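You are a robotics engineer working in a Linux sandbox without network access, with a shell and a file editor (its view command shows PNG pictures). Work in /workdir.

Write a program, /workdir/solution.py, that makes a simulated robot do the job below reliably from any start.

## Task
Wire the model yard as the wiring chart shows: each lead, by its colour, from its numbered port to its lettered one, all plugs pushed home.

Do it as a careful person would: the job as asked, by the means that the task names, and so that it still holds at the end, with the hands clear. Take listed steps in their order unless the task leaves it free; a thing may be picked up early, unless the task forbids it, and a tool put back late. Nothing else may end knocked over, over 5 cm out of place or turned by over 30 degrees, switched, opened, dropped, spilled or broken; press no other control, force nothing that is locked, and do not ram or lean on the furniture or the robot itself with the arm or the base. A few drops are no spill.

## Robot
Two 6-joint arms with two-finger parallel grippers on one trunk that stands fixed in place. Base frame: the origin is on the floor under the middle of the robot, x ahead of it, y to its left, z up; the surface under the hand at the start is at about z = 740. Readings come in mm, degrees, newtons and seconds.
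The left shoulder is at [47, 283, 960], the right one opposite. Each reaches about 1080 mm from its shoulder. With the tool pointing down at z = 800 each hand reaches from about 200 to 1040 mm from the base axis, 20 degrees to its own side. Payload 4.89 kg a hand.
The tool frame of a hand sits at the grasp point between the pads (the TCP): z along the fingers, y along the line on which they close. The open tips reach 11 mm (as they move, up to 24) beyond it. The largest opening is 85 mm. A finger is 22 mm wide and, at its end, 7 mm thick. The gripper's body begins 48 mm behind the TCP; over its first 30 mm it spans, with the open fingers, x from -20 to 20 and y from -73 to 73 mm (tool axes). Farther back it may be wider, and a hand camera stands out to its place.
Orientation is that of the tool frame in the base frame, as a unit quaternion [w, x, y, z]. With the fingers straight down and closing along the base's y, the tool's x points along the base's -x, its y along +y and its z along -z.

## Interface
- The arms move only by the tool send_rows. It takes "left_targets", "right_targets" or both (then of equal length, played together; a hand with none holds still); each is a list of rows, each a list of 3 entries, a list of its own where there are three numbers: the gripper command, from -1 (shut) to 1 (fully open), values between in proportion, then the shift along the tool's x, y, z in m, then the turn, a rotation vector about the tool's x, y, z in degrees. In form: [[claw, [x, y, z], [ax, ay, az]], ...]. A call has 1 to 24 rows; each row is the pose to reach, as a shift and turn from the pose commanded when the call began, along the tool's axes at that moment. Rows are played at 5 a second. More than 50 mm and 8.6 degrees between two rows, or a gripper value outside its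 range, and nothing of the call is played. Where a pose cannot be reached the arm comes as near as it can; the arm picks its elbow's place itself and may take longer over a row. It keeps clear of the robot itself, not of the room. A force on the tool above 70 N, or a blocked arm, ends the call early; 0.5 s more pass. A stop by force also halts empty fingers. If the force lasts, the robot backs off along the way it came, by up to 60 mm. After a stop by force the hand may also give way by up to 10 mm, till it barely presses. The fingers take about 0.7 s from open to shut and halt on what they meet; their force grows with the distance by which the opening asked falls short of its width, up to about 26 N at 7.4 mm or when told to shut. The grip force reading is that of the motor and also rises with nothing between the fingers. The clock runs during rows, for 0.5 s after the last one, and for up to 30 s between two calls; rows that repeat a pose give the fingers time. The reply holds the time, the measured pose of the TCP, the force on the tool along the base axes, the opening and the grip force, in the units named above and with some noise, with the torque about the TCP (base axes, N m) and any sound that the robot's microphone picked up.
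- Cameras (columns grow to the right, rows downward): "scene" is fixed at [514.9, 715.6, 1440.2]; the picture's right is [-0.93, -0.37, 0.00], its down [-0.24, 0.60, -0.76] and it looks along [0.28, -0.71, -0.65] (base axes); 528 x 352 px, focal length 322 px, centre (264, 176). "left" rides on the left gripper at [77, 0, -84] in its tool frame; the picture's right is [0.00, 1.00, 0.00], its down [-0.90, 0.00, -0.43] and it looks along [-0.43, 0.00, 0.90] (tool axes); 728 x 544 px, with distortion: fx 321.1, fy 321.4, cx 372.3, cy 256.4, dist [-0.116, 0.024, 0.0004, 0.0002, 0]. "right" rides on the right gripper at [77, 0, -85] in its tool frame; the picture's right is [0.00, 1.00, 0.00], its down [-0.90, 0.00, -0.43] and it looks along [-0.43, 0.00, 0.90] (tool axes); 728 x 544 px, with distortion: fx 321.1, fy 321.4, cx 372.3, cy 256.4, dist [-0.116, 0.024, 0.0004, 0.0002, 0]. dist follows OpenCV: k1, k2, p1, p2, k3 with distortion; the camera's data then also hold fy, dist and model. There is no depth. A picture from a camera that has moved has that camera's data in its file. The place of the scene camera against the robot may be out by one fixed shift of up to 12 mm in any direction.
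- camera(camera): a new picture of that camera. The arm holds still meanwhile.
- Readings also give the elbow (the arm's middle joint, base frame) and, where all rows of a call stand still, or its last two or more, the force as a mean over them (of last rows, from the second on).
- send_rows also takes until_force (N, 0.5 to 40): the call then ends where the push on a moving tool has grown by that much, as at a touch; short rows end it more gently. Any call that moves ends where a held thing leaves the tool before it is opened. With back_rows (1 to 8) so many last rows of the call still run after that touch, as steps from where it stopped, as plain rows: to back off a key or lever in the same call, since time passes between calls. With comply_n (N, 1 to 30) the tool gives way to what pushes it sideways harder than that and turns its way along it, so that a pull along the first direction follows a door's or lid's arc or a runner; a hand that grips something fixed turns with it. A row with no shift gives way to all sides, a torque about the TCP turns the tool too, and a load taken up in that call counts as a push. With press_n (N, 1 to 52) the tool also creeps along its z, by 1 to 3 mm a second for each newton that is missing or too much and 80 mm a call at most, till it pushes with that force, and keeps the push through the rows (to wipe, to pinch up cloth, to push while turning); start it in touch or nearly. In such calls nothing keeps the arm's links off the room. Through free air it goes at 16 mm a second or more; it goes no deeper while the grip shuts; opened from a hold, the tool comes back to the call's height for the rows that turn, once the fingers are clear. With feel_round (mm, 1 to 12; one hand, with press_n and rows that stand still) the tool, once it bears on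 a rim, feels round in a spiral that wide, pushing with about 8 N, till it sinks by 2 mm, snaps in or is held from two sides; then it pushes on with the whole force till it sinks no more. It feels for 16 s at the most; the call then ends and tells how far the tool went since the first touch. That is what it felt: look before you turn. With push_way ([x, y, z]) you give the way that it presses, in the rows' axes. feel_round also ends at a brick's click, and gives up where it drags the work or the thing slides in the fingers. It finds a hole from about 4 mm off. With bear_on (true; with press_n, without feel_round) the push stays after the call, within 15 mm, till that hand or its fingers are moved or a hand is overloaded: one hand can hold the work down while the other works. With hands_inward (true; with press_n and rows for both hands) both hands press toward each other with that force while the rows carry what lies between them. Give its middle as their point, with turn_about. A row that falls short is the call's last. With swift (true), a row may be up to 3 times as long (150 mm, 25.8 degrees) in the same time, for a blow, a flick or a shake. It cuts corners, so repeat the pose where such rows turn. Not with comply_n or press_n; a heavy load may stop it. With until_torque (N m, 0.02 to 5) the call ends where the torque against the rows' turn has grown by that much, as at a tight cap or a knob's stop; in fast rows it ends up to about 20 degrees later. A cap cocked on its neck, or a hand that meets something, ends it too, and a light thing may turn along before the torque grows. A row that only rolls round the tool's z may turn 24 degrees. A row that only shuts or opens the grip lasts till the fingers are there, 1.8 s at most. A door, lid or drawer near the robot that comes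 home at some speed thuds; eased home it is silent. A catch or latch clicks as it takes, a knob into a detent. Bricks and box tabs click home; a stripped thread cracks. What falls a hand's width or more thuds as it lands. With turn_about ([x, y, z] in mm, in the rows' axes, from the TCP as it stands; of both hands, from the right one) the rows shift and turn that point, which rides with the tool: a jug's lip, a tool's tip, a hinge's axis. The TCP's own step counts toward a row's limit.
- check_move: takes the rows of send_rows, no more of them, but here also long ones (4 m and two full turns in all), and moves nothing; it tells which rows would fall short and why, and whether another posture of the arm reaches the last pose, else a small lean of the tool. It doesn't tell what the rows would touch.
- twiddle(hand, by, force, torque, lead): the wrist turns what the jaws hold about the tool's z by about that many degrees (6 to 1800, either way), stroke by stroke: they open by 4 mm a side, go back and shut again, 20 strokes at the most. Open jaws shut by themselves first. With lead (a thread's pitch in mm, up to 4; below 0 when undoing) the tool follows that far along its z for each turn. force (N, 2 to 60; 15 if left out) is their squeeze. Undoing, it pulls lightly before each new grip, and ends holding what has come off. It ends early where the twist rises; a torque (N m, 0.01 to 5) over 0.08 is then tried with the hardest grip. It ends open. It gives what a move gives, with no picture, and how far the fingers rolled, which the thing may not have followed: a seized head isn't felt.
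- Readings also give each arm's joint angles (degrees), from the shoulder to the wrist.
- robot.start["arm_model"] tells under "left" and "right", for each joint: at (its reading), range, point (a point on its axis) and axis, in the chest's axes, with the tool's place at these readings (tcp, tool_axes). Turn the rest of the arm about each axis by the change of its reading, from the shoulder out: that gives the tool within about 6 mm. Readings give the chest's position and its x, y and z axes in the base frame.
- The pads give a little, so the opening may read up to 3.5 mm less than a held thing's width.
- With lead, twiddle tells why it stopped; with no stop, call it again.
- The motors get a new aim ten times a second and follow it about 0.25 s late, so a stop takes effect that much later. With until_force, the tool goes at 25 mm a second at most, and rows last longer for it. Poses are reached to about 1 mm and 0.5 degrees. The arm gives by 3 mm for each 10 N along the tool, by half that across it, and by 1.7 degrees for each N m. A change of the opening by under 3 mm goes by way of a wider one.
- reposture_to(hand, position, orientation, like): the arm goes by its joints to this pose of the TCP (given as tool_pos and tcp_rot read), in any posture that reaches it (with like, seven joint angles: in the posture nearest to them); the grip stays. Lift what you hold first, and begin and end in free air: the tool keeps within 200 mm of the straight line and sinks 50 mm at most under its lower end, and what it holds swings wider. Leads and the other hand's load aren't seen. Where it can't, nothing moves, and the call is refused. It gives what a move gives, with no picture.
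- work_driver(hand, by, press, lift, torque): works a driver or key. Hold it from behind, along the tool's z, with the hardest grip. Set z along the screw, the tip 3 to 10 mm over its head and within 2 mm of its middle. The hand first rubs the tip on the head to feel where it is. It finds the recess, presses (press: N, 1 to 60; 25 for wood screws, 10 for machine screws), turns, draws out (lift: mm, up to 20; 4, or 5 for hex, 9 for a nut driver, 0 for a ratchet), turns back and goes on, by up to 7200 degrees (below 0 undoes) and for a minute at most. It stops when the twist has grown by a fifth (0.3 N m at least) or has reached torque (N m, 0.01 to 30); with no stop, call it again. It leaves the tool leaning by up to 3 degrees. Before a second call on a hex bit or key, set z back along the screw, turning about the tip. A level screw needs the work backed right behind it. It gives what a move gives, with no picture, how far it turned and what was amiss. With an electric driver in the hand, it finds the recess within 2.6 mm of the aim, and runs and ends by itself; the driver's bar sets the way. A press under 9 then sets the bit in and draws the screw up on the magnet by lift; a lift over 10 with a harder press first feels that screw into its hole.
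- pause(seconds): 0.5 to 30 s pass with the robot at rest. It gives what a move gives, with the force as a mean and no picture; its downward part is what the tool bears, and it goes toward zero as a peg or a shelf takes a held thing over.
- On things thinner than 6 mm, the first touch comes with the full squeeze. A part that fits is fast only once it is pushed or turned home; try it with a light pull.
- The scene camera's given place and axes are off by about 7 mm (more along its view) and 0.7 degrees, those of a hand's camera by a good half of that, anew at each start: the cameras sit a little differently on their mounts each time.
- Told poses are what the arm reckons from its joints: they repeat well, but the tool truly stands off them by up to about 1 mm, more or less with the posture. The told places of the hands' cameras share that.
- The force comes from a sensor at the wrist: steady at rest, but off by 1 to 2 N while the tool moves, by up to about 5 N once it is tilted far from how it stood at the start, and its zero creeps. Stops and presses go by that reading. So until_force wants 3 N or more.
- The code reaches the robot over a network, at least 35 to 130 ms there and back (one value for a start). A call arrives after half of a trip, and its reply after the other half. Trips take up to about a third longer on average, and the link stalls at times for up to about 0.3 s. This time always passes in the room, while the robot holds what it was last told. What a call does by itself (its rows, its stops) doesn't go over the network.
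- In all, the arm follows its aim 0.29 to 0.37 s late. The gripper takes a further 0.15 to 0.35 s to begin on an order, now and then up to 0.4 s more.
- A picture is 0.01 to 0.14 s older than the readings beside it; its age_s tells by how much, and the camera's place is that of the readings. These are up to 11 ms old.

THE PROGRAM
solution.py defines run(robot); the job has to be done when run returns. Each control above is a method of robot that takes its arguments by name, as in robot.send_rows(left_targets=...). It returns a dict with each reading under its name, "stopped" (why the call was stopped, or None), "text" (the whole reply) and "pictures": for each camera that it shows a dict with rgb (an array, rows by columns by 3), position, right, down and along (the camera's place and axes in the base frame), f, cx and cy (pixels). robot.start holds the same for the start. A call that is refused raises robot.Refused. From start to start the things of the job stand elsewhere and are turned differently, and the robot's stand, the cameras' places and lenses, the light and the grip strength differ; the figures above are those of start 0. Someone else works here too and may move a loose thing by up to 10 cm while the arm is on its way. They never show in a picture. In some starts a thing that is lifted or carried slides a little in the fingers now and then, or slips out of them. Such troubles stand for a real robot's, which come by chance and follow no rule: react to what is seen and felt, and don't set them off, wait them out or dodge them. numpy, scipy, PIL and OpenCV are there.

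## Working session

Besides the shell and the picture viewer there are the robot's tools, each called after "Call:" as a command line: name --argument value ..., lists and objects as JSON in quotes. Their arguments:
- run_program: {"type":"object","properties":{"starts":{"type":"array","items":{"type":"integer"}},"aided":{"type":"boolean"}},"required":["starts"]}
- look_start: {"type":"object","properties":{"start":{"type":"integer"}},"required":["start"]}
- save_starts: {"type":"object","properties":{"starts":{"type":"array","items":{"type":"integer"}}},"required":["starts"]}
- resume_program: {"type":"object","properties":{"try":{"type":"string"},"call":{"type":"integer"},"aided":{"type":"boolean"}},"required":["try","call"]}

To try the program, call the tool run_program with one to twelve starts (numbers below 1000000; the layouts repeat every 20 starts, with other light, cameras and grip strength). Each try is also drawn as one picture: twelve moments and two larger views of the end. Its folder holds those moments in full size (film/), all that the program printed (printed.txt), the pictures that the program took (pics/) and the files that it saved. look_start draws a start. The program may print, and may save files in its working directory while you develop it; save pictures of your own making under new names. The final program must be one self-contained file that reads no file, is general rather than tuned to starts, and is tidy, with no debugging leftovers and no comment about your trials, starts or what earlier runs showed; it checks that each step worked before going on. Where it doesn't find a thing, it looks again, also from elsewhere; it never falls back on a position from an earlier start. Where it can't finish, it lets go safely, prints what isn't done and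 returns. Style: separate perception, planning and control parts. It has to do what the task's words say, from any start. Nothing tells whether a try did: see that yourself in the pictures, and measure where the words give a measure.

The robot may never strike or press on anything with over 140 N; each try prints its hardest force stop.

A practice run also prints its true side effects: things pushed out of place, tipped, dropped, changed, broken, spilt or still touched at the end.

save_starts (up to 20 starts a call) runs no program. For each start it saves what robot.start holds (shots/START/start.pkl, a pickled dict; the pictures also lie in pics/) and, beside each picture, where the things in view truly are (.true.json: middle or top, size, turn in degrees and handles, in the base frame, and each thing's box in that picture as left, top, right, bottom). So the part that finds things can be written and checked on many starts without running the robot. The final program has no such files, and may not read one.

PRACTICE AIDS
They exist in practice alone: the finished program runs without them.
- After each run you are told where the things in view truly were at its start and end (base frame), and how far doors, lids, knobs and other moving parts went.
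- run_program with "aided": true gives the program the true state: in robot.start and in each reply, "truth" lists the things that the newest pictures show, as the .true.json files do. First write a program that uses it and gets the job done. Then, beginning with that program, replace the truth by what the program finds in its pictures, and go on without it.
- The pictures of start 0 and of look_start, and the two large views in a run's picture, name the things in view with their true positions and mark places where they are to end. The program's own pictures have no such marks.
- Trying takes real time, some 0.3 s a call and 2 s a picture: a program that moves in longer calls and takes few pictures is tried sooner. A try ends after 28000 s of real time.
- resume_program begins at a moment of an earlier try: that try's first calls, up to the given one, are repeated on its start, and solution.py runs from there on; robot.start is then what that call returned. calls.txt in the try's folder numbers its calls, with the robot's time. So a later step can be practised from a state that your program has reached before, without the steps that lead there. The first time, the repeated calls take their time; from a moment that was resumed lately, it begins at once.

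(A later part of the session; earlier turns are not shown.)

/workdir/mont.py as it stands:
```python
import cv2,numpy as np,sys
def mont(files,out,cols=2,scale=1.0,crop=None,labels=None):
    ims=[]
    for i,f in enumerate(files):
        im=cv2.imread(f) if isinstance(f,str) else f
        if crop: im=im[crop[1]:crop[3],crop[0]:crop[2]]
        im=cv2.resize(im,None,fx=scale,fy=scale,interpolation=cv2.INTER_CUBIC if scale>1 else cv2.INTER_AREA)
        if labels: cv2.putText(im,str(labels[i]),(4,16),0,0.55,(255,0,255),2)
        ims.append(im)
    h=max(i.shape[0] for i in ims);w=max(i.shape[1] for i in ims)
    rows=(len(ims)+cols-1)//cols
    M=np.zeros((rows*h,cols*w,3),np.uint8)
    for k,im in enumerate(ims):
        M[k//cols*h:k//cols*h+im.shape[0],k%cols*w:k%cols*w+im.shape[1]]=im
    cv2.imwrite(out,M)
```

View /workdir/v/a.png

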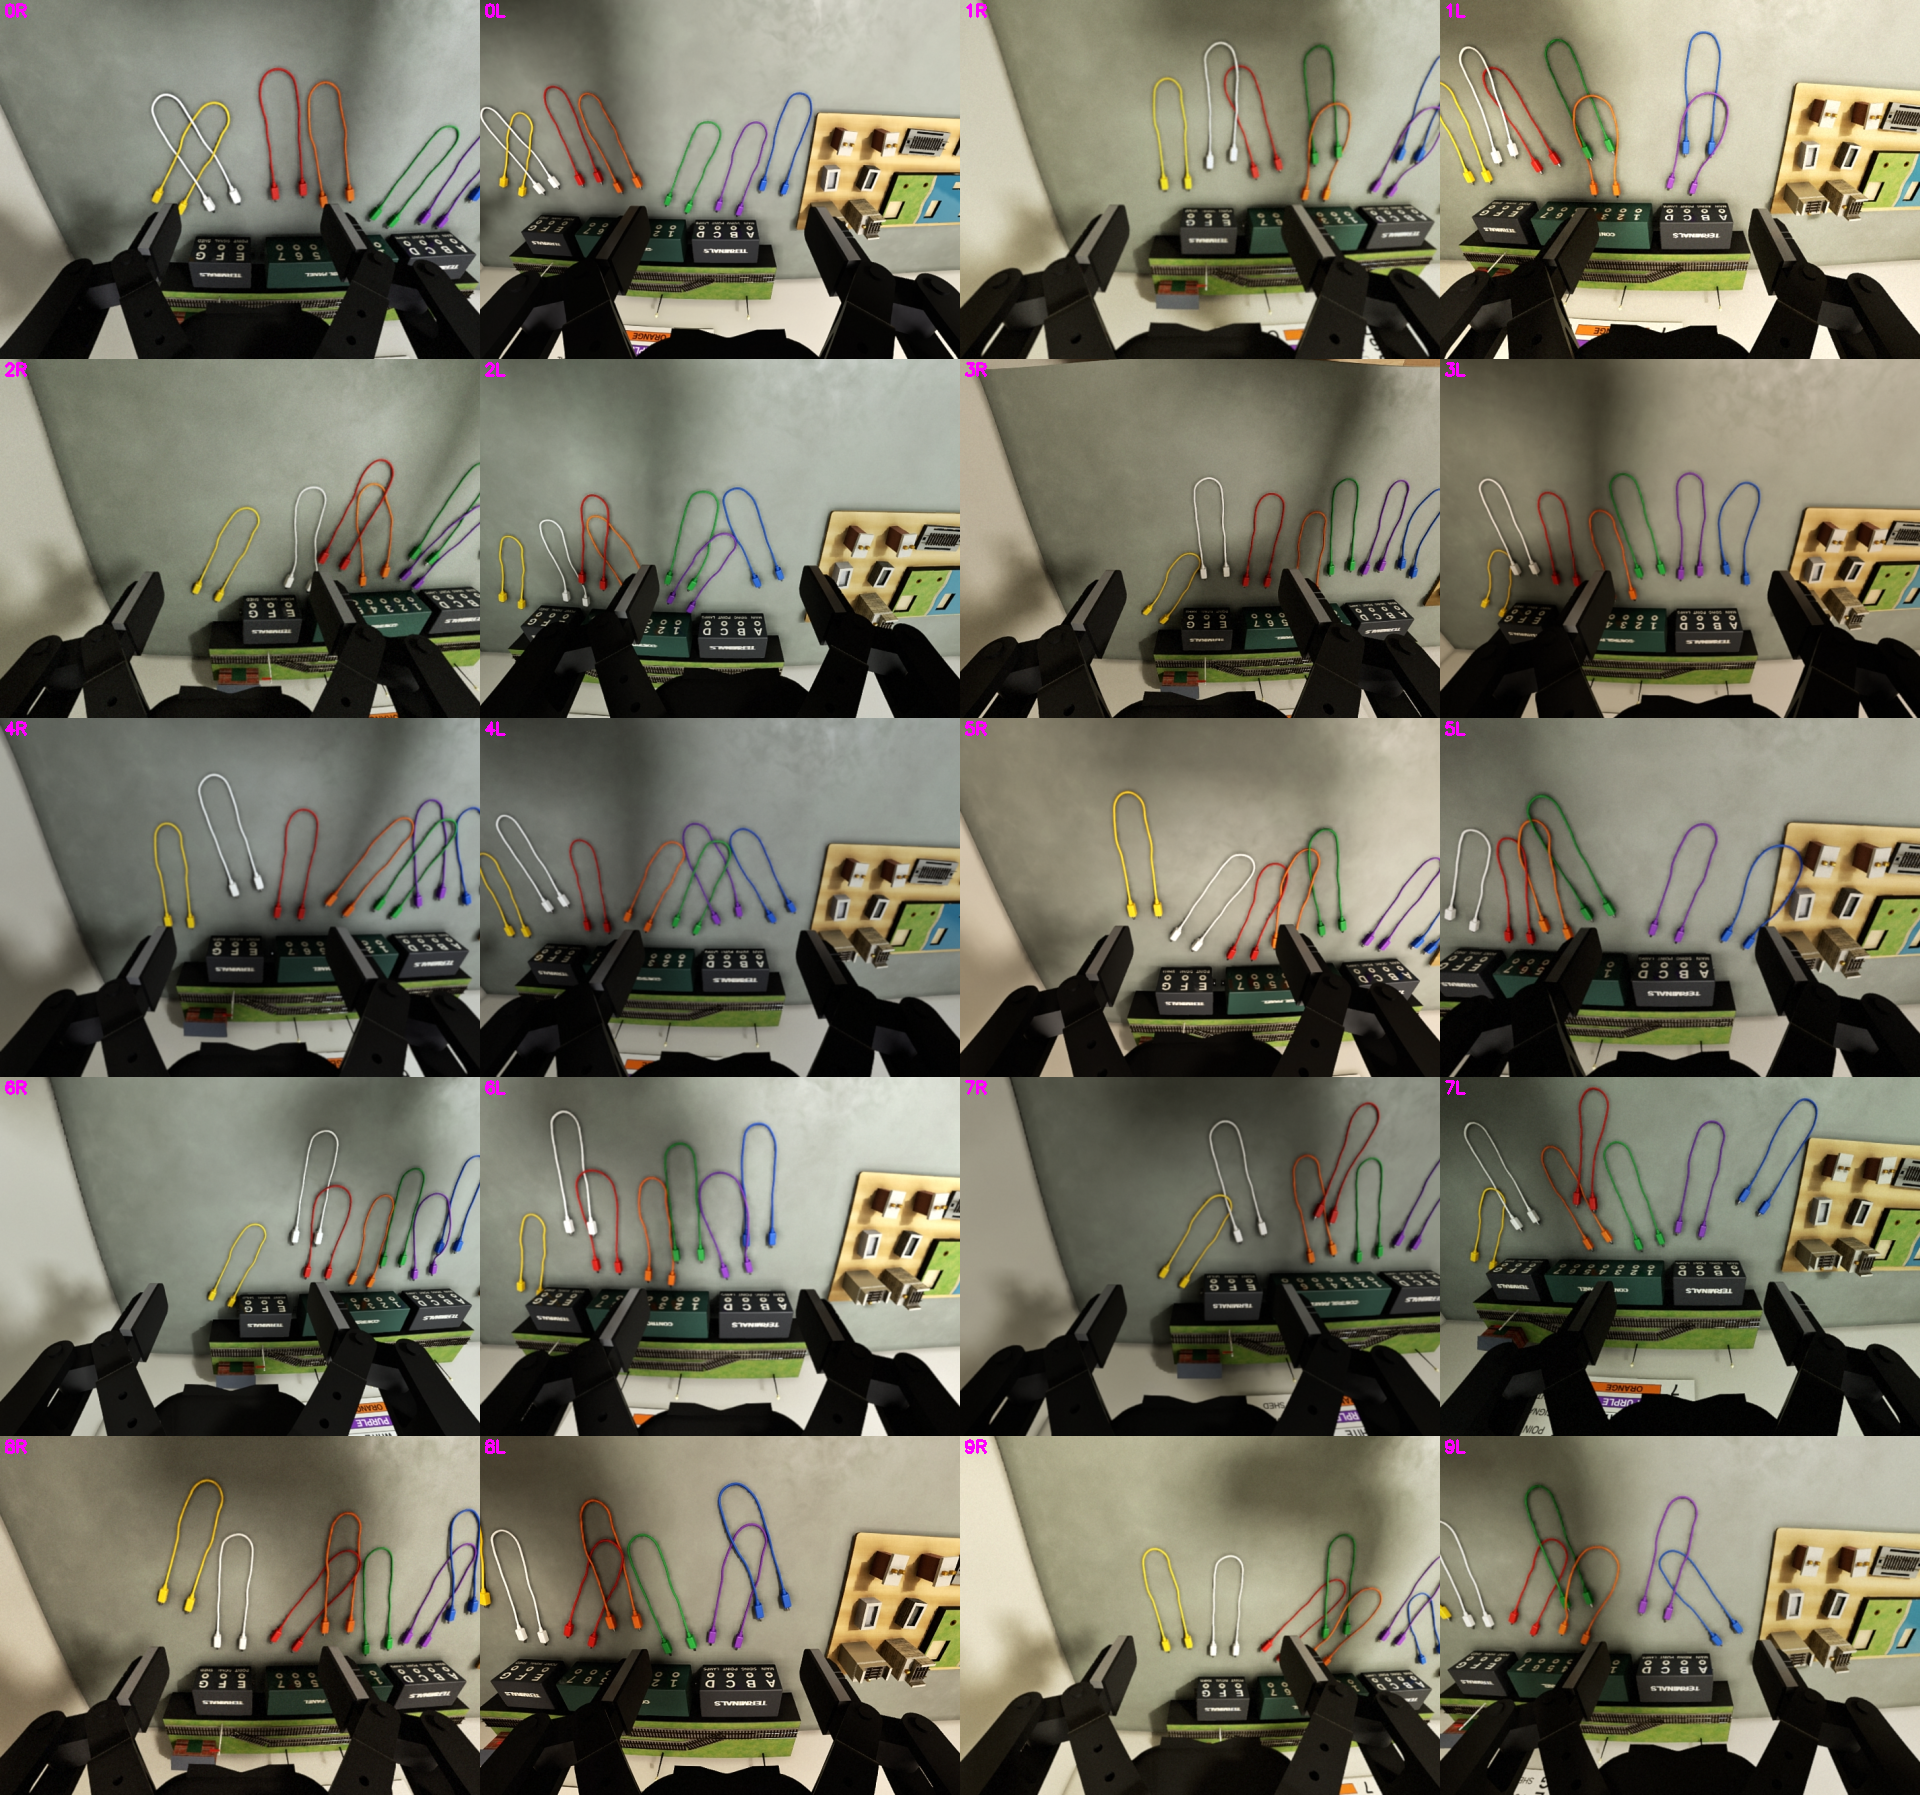

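View /workdir/v/b.png

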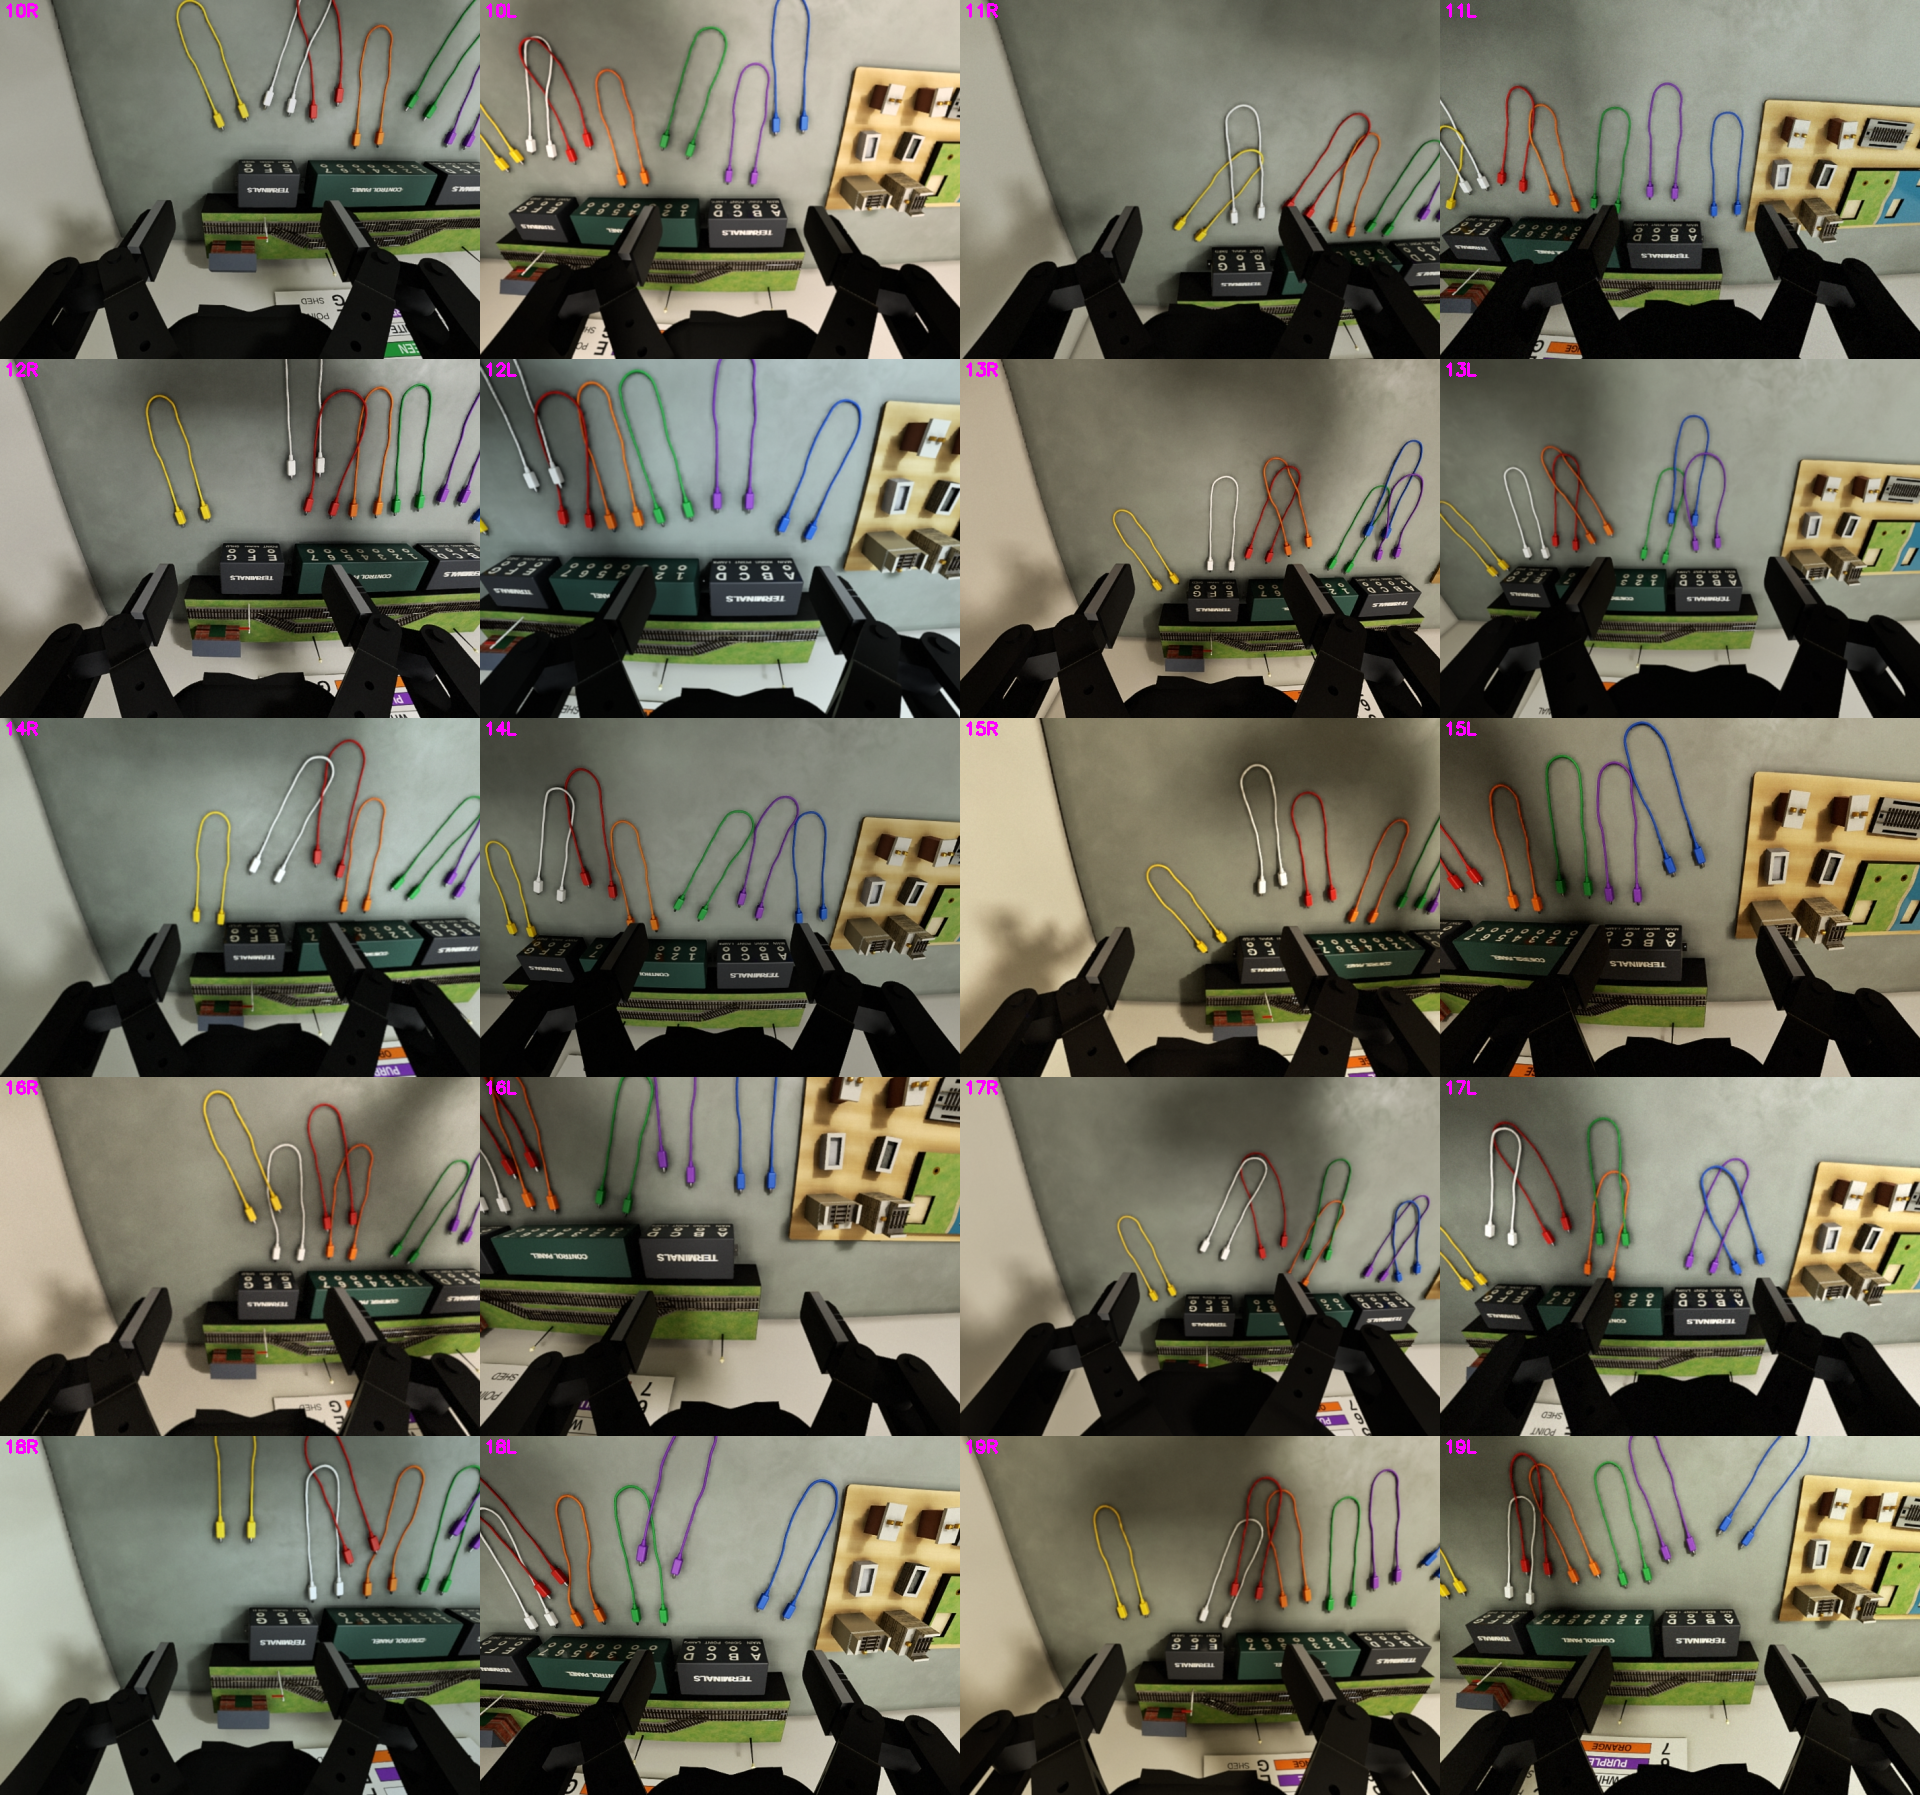

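```bash
cd /workdir; cat > base.py <<'E'
import numpy as np, cv2, pickle, time
from scipy.spatial.transform import Rotation as Rot
def quat_R(q): return Rot.from_quat([q[1],q[2],q[3],q[0]]).as_matrix()
DOWN=np.diag([-1.,1.,-1.])
def ori(yaw=0.,lean=0.,roll=0.):
    return Rot.from_euler('z',yaw,degrees=True).as_matrix()@Rot.from_euler('x',roll,degrees=True).as_matrix()@Rot.from_euler('y',-lean,degrees=True).as_matrix()@DOWN
class X:
    def __init__(s,robot):
        s.r=robot; s.last=robot.start; s.g={'left':1.,'right':1.}; s.log=[]
    def pose(s,h): return np.array(s.last[h+'_tool_pos'],float),quat_R(s.last[h+'_tcp_rot'])
    def show(s,h,tag=''):
        l=s.last; print(tag,h,'t',l['t'],l[h+'_tool_pos'],'F',l[h+'_ft_force'],'M',l[h+'_moment'],'w',l[h+'_width'],'g',l[h+'_grasp_force'],l['stopped'],flush=True)
    def move(s,h,p=None,R=None,w=None,step=40,hold=0,**kw):
        p0,R0=s.pose(h)
        p=p0 if p is None else np.array(p,float); R=R0 if R is None else R
        if w is not None: s.g[h]=w/42.5-1
        rv=Rot.from_matrix(R0.T@R).as_rotvec(degrees=True); d=R0.T@(p-p0)
        n=max(1,int(np.ceil(max(np.linalg.norm(d)/step,np.linalg.norm(rv)/8))))
        m=min(n,24-hold)
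        rows=[[s.g[h],list(d*k/n/1000),list(rv*k/n)] for k in range(1,m+1)]
        rows+=[rows[-1]]*hold
        s.last=s.r.send_rows(**{h+'_targets':rows},**kw)
        if m<n and not s.last['stopped']: return s.move(h,p,R,w,step,hold,**kw)
        s.show(h)
        return s.last
    def pic(s,c,tag=''):
        r=s.r.camera(camera=c)
        s.log.append((tag,c,r)); 
        return r
    def save(s): pickle.dump(s.log,open('log.pkl','wb'))
E
cat > e1.py <<'E'
def run(robot):
    x=X(robot); t0=time.time()
    x.move('right',[600,-150,950],ori(0,0)); r=x.pic('right'); print(r['text'], r.keys())
    x.move('right',[700,-150,850],ori(0,0)); x.pic('right')
    x.move('right',[700,-150,830],ori(0,25)); x.pic('right')
    x.move('right',[750,-130,800],ori(0,20)); x.pic('right')
    x.move('right',[700,-230,830],ori(0,25)); x.pic('right')
    x.move('right',[700,-20,830],ori(0,25)); x.pic('right')
    x.move('right',[700,-20,1000],ori(0,65)); x.pic('right')
    x.move('right',[662,-69,850],ori(9,0),w=40); x.pic('right')
    x.move('right',[662,-69,790],ori(9,0)); x.pic('right')
    print(time.time()-t0)
    x.move('left',[640,150,900],ori(-90,50)); x.pic('left')
    x.move('left',[660,90,850],ori(-90,45)); x.pic('left')
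    x.move('right',[660,-69.5,760],ori(9,0),w=30,step=10); x.pic('right'); x.pic('left')
    r=x.move('right',[660,-69.5,745],ori(9,0),step=3,until_force=5); print(r['text']); x.pic('left')
    p,R=x.pose('right')
    x.move('right',p+[0,0,3]); x.move('right',w=0,hold=3); x.pic('right'); x.pic('left')
    x.move('right',p+[0,0,40]); x.pic('right'); x.pic('left')
    x.move('right',p+[0,0,80]); x.pic('right'); x.pic('left');x.pic('scene')
    x.save(); print(time.time()-t0)
E
cat base.py e1.py > solution.py
```

```text
(no output)
```

Call:
run_program --starts '[0]' --aided true

```text
start 0: the program ran to its end; ended at 29 s after 38 calls; force stops 0; side effects: red yard lead a is still touched; picture: runs/002_start0/film.png
truly, at the start (base frame, mm): red lead middle [543.0, -116.0, 743.0]; red plug middle [662.0, -69.0, 747.0], turned -81.0 degrees; red plug middle [671.0, -123.0, 747.0], turned -81.0 degrees; blue lead middle [563.0, 377.0, 743.0]; blue plug middle [691.0, 380.0, 747.0], turned -101.0 degrees; blue plug middle [681.0, 327.0, 747.0], turned -101.0 degrees; yellow lead middle [587.0, -269.0, 744.0]; yellow plug middle [709.0, -310.0, 747.0], turned -121.0 degrees; yellow plug middle [681.0, -356.0, 747.0], turned -121.0 degrees; green lead middle [622.0, 173.0, 743.0]; green plug middle [747.0, 147.0, 747.0], turned -114.0 degrees; green plug middle [725.0, 97.0, 747.0], turned -114.0 degrees; white lead middle [576.0, -280.0, 744.0]; white plug middle [679.0, -200.0, 747.0], turned -69.0 degrees; white plug middle [699.0, -253.0, 747.0], turned -67.0 degrees; purple lead middle [626.0, 282.0, 743.0]
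truly, at the end (base frame, mm): red lead middle [546.0, -109.0, 764.0]; red plug middle [662.0, -69.0, 825.0], turned -82.0 degrees; red plug middle [671.0, -123.0, 747.0], turned -81.0 degrees; blue lead middle [563.0, 377.0, 743.0]; blue plug middle [691.0, 380.0, 747.0], turned -101.0 degrees; blue plug middle [681.0, 327.0, 747.0], turned -101.0 degrees; yellow lead middle [587.0, -269.0, 744.0]; yellow plug middle [709.0, -310.0, 747.0], turned -121.0 degrees; yellow plug middle [681.0, -356.0, 747.0], turned -121.0 degrees; green lead middle [622.0, 173.0, 743.0]; green plug middle [747.0, 147.0, 747.0], turned -114.0 degrees; green plug middle [725.0, 97.0, 747.0], turned -114.0 degrees; white lead middle [576.0, -280.0, 744.0]; white plug middle [679.0, -200.0, 747.0], turned -69.0 degrees; white plug middle [699.0, -253.0, 747.0], turned -67.0 degrees; purple lead middle [626.0, 282.0, 743.0]
-1.1, -0.4, -0.3] M [0.03, -0.14, 0.01] w 85.2 g 0.1 None
 right t 5.8 [750.1, -129.8, 799.1] F [-0.4, -1.6, -0.8] M [0.19, -0.08, 0.07] w 85.2 g 0.2 None
 right t 7.2 [699.5, -230.2, 829.9] F [-1.3, 0.1, -0.4] M [-0.01, -0.14, -0.03] w 85.2 g 0.0 None
 right t 9.4 [701.8, -19.8, 830.4] F [-1.4, -1.4, -0.7] M [0.17, -0.2, 0.06] w 85.2 g 0.1 None
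 right t 11.4 [699.9, -20.8, 999.7] F [-1.5, -1.8, -0.5] M [0.11, -0.1, 0.23] w 85.2 g 0.1 None
 right t 14.2 [662.3, -69.1, 850.2] F [0.1, -0.5, 0.0] M [0.07, 0.02, 0.0] w 39.9 g 0.1 None
 right t 15.4 [662.6, -68.8, 789.6] F [-0.6, 0.0, 0.7] M [0.0, -0.08, 0.01] w 39.9 g 0.1 None
27.260902166366577
 left t 18.8 [639.7, 149.8, 899.9] F [-0.2, -0.3, 0.0] M [-0.03, -0.01, 0.06] w 85.2 g 0.1 None
 left t 20.2 [660.8, 90.0, 850.3] F [0.0, 0.0, -0.1] M [-0.06, -0.02, 0.0] w 85.2 g 0.1 None
 right t 21.9 [660.0, -69.2, 763.3] F [0.6, -0.2, 7.7] M [0.16, 0.12, -0.02] w 30.0 g 0.2 None
 right t 23.1 [660.1, -69.2, 763.3] F [0.4, -0.1, 2.0] M [0.01, 0.05, -0.01] w 30.0 g 0.0 stopped in row 3 (right hand): the force on the tool changed by as much as was asked; the commanded pose now lies on the row's line, as far along as the tool got
t: 23.1
left_tool_pos: [660.5, 90.4, 850.3]
left_tcp_rot: [0.271, 0.654, 0.653, -0.269]
left_ft_force: [-0.2, -0.2, 0.0]
left_moment: [-0.04, -0.02, 0.02]
left_width: 85.2
left_grasp_force: 0.0
left_joint angles: [2.3, 34.9, 0.0, 103.0, 140.4, 45.2, -86.7]
left_elbow: [302.9, 403.0, 1309.1]
right_tool_pos: [660.1, -69.2, 763.3]
right_tcp_rot: [0.003, -0.076, 0.997, -0.001]
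right_ft_force: [0.4, -0.1, 2.0]
right_moment: [0.01, 0.05, -0.01]
right_width: 30.0
right_grasp_force: 0.0
right_joint angles: [19.2, 43.3, 0.0, 89.1, 132.7, 90.2, 10.6]
right_elbow: [332.9, -316.9, 1269.1]
right joints allow a turn about the tool's z of: [160.0, -180.0]
chest position: [0.2, -0.1, 959.9]
chest axes: [[1.0, 0.0, 0.0], [0.0, 1.0, 0.0], [0.0, 0.0, 1.0]]
stopped in row 3 (right hand): the force on the tool changed by as much as was asked; the commanded pose now lies on the row's line, as far along as the tool got
 right t 24.2 [659.9, -69.5, 766.4] F [0.2, -0.3, 0.5] M [0.04, 0.04, 0.0] w 30.0 g 0.1 None
 right t 26.3 [660.0, -69.5, 766.5] F [0.0, -0.2, -0.2] M [0.04, 0.01, 0.0] w 14.1 g 26.0 None
 right t 27.4 [659.4, -69.5, 802.4] F [-0.2, -0.2, -0.6] M [0.03, -0.02, -0.01] w 14.1 g 25.7 None
 right t 28.7 [659.8, -69.3, 843.7] F [-0.7, -0.3, -0.7] M [0.03, -0.09, -0.01] w 14.1 g 25.5 None
59.74406456947327
```

```bash
cd /workdir; ls runs/002_start0 runs/002_start0/pics; head -40 runs/002_start0/printed.txt; python3 -c "
from mont import *
import glob
fs=sorted(glob.glob('runs/002_start0/pics/*.png'))
fs=[f for f in fs if '000_' not in f]
lb=[f.split('/')[-1] for f in fs]
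mont(fs[:9],'v/a.png',3,0.9,labels=lb[:9])
mont(fs[9:],'v/b.png',3,0.9,labels=lb[9:])
"
```

```text
runs/002_start0:
calls.txt
film
film.png
log.pkl
pics
printed.txt
solution.py

runs/002_start0/pics:
000_left.json
000_left.png
000_right.json
000_right.png
000_scene.json
000_scene.png
002_right.json
002_right.png
004_right.json
004_right.png
006_right.json
006_right.png
009_right.json
009_right.png
011_right.json
011_right.png
013_right.json
013_right.png
016_right.json
016_right.png
018_right.json
018_right.png
020_right.json
020_right.png
023_left.json
023_left.png
025_left.json
025_left.png
027_right.json
027_right.png
028_left.json
028_left.png
030_left.json
030_left.png
034_right.json
034_right.png
035_left.json
035_left.png
037_right.json
037_right.png
038_left.json
038_left.png
040_right.json
040_right.png
041_left.json
041_left.png
042_scene.json
042_scene.png
 right t 1.3 [600.4, -149.6, 949.7] F [0.1, -0.3, -0.3] M [0.05, 0.0, 0.0] w 85.2 g 0.0 None
taken dict_keys(['stopped', 'text', 'taken', 'truth', 'pictures'])
 right t 3.0 [699.5, -150.5, 850.0] F [-0.2, 0.0, 0.2] M [-0.01, -0.04, -0.01] w 85.2 g 0.1 None
 right t 4.6 [700.2, -149.7, 831.5] F [-1.1, -0.4, -0.3] M [0.03, -0.14, 0.01] w 85.2 g 0.1 None
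 right t 5.8 [750.1, -129.8, 799.1] F [-0.4, -1.6, -0.8] M [0.19, -0.08, 0.07] w 85.2 g 0.2 None
 right t 7.2 [699.5, -230.2, 829.9] F [-1.3, 0.1, -0.4] M [-0.01, -0.14, -0.03] w 85.2 g 0.0 None
 right t 9.4 [701.8, -19.8, 830.4] F [-1.4, -1.4, -0.7] M [0.17, -0.2, 0.06] w 85.2 g 0.1 None
 right t 11.4 [699.9, -20.8, 999.7] F [-1.5, -1.8, -0.5] M [0.11, -0.1, 0.23] w 85.2 g 0.1 None
 right t 14.2 [662.3, -69.1, 850.2] F [0.1, -0.5, 0.0] M [0.07, 0.02, 0.0] w 39.9 g 0.1 None
 right t 15.4 [662.6, -68.8, 789.6] F [-0.6, 0.0, 0.7] M [0.0, -0.08, 0.01] w 39.9 g 0.1 None
27.260902166366577
 left t 18.8 [639.7, 149.8, 899.9] F [-0.2, -0.3, 0.0] M [-0.03, -0.01, 0.06] w 85.2 g 0.1 None
 left t 20.2 [660.8, 90.0, 850.3] F [0.0, 0.0, -0.1] M [-0.06, -0.02, 0.0] w 85.2 g 0.1 None
 right t 21.9 [660.0, -69.2, 763.3] F [0.6, -0.2, 7.7] M [0.16, 0.12, -0.02] w 30.0 g 0.2 None
 right t 23.1 [660.1, -69.2, 763.3] F [0.4, -0.1, 2.0] M [0.01, 0.05, -0.01] w 30.0 g 0.0 stopped in row 3 (right hand): the force on the tool changed by as much as was asked; the commanded pose now lies on the row's line, as far along as the tool got
t: 23.1
left_tool_pos: [660.5, 90.4, 850.3]
left_tcp_rot: [0.271, 0.654, 0.653, -0.269]
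left_ft_force: [-0.2, -0.2, 0.0]
left_moment: [-0.04, -0.02, 0.02]
left_width: 85.2
left_grasp_force: 0.0
left_joint angles: [2.3, 34.9, 0.0, 103.0, 140.4, 45.2, -86.7]
left_elbow: [302.9, 403.0, 1309.1]
right_tool_pos: [660.1, -69.2, 763.3]
right_tcp_rot: [0.003, -0.076, 0.997, -0.001]
right_ft_force: [0.4, -0.1, 2.0]
right_moment: [0.01, 0.05, -0.01]
right_width: 30.0
right_grasp_force: 0.0
right_joint angles: [19.2, 43.3, 0.0, 89.1, 132.7, 90.2, 10.6]
right_elbow: [332.9, -316.9, 1269.1]
right joints allow a turn about the tool's z of: [160.0, -180.0]
chest position: [0.2, -0.1, 959.9]
chest axes: [[1.0, 0.0, 0.0], [0.0, 1.0, 0.0], [0.0, 0.0, 1.0]]
stopped in row 3 (right hand): the force on the tool changed by as much as was asked; the commanded pose now lies on the row's line, as far along as the tool got
 right t 24.2 [659.9, -69.5, 766.4] F [0.2, -0.3, 0.5] M [0.04, 0.04, 0.0] w 30.0 g 0.1 None
 right t 26.3 [660.0, -69.5, 766.5] F [0.0, -0.2, -0.2] M [0.04, 0.01, 0.0] w 14.1 g 26.0 None
 right t 27.4 [659.4, -69.5, 802.4] F [-0.2, -0.2, -0.6] M [0.03, -0.02, -0.01] w 14.1 g 25.7 None
 right t 28.7 [659.8, -69.3, 843.7] F [-0.7, -0.3, -0.7] M [0.03, -0.09, -0.01] w 14.1 g 25.5 None
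```

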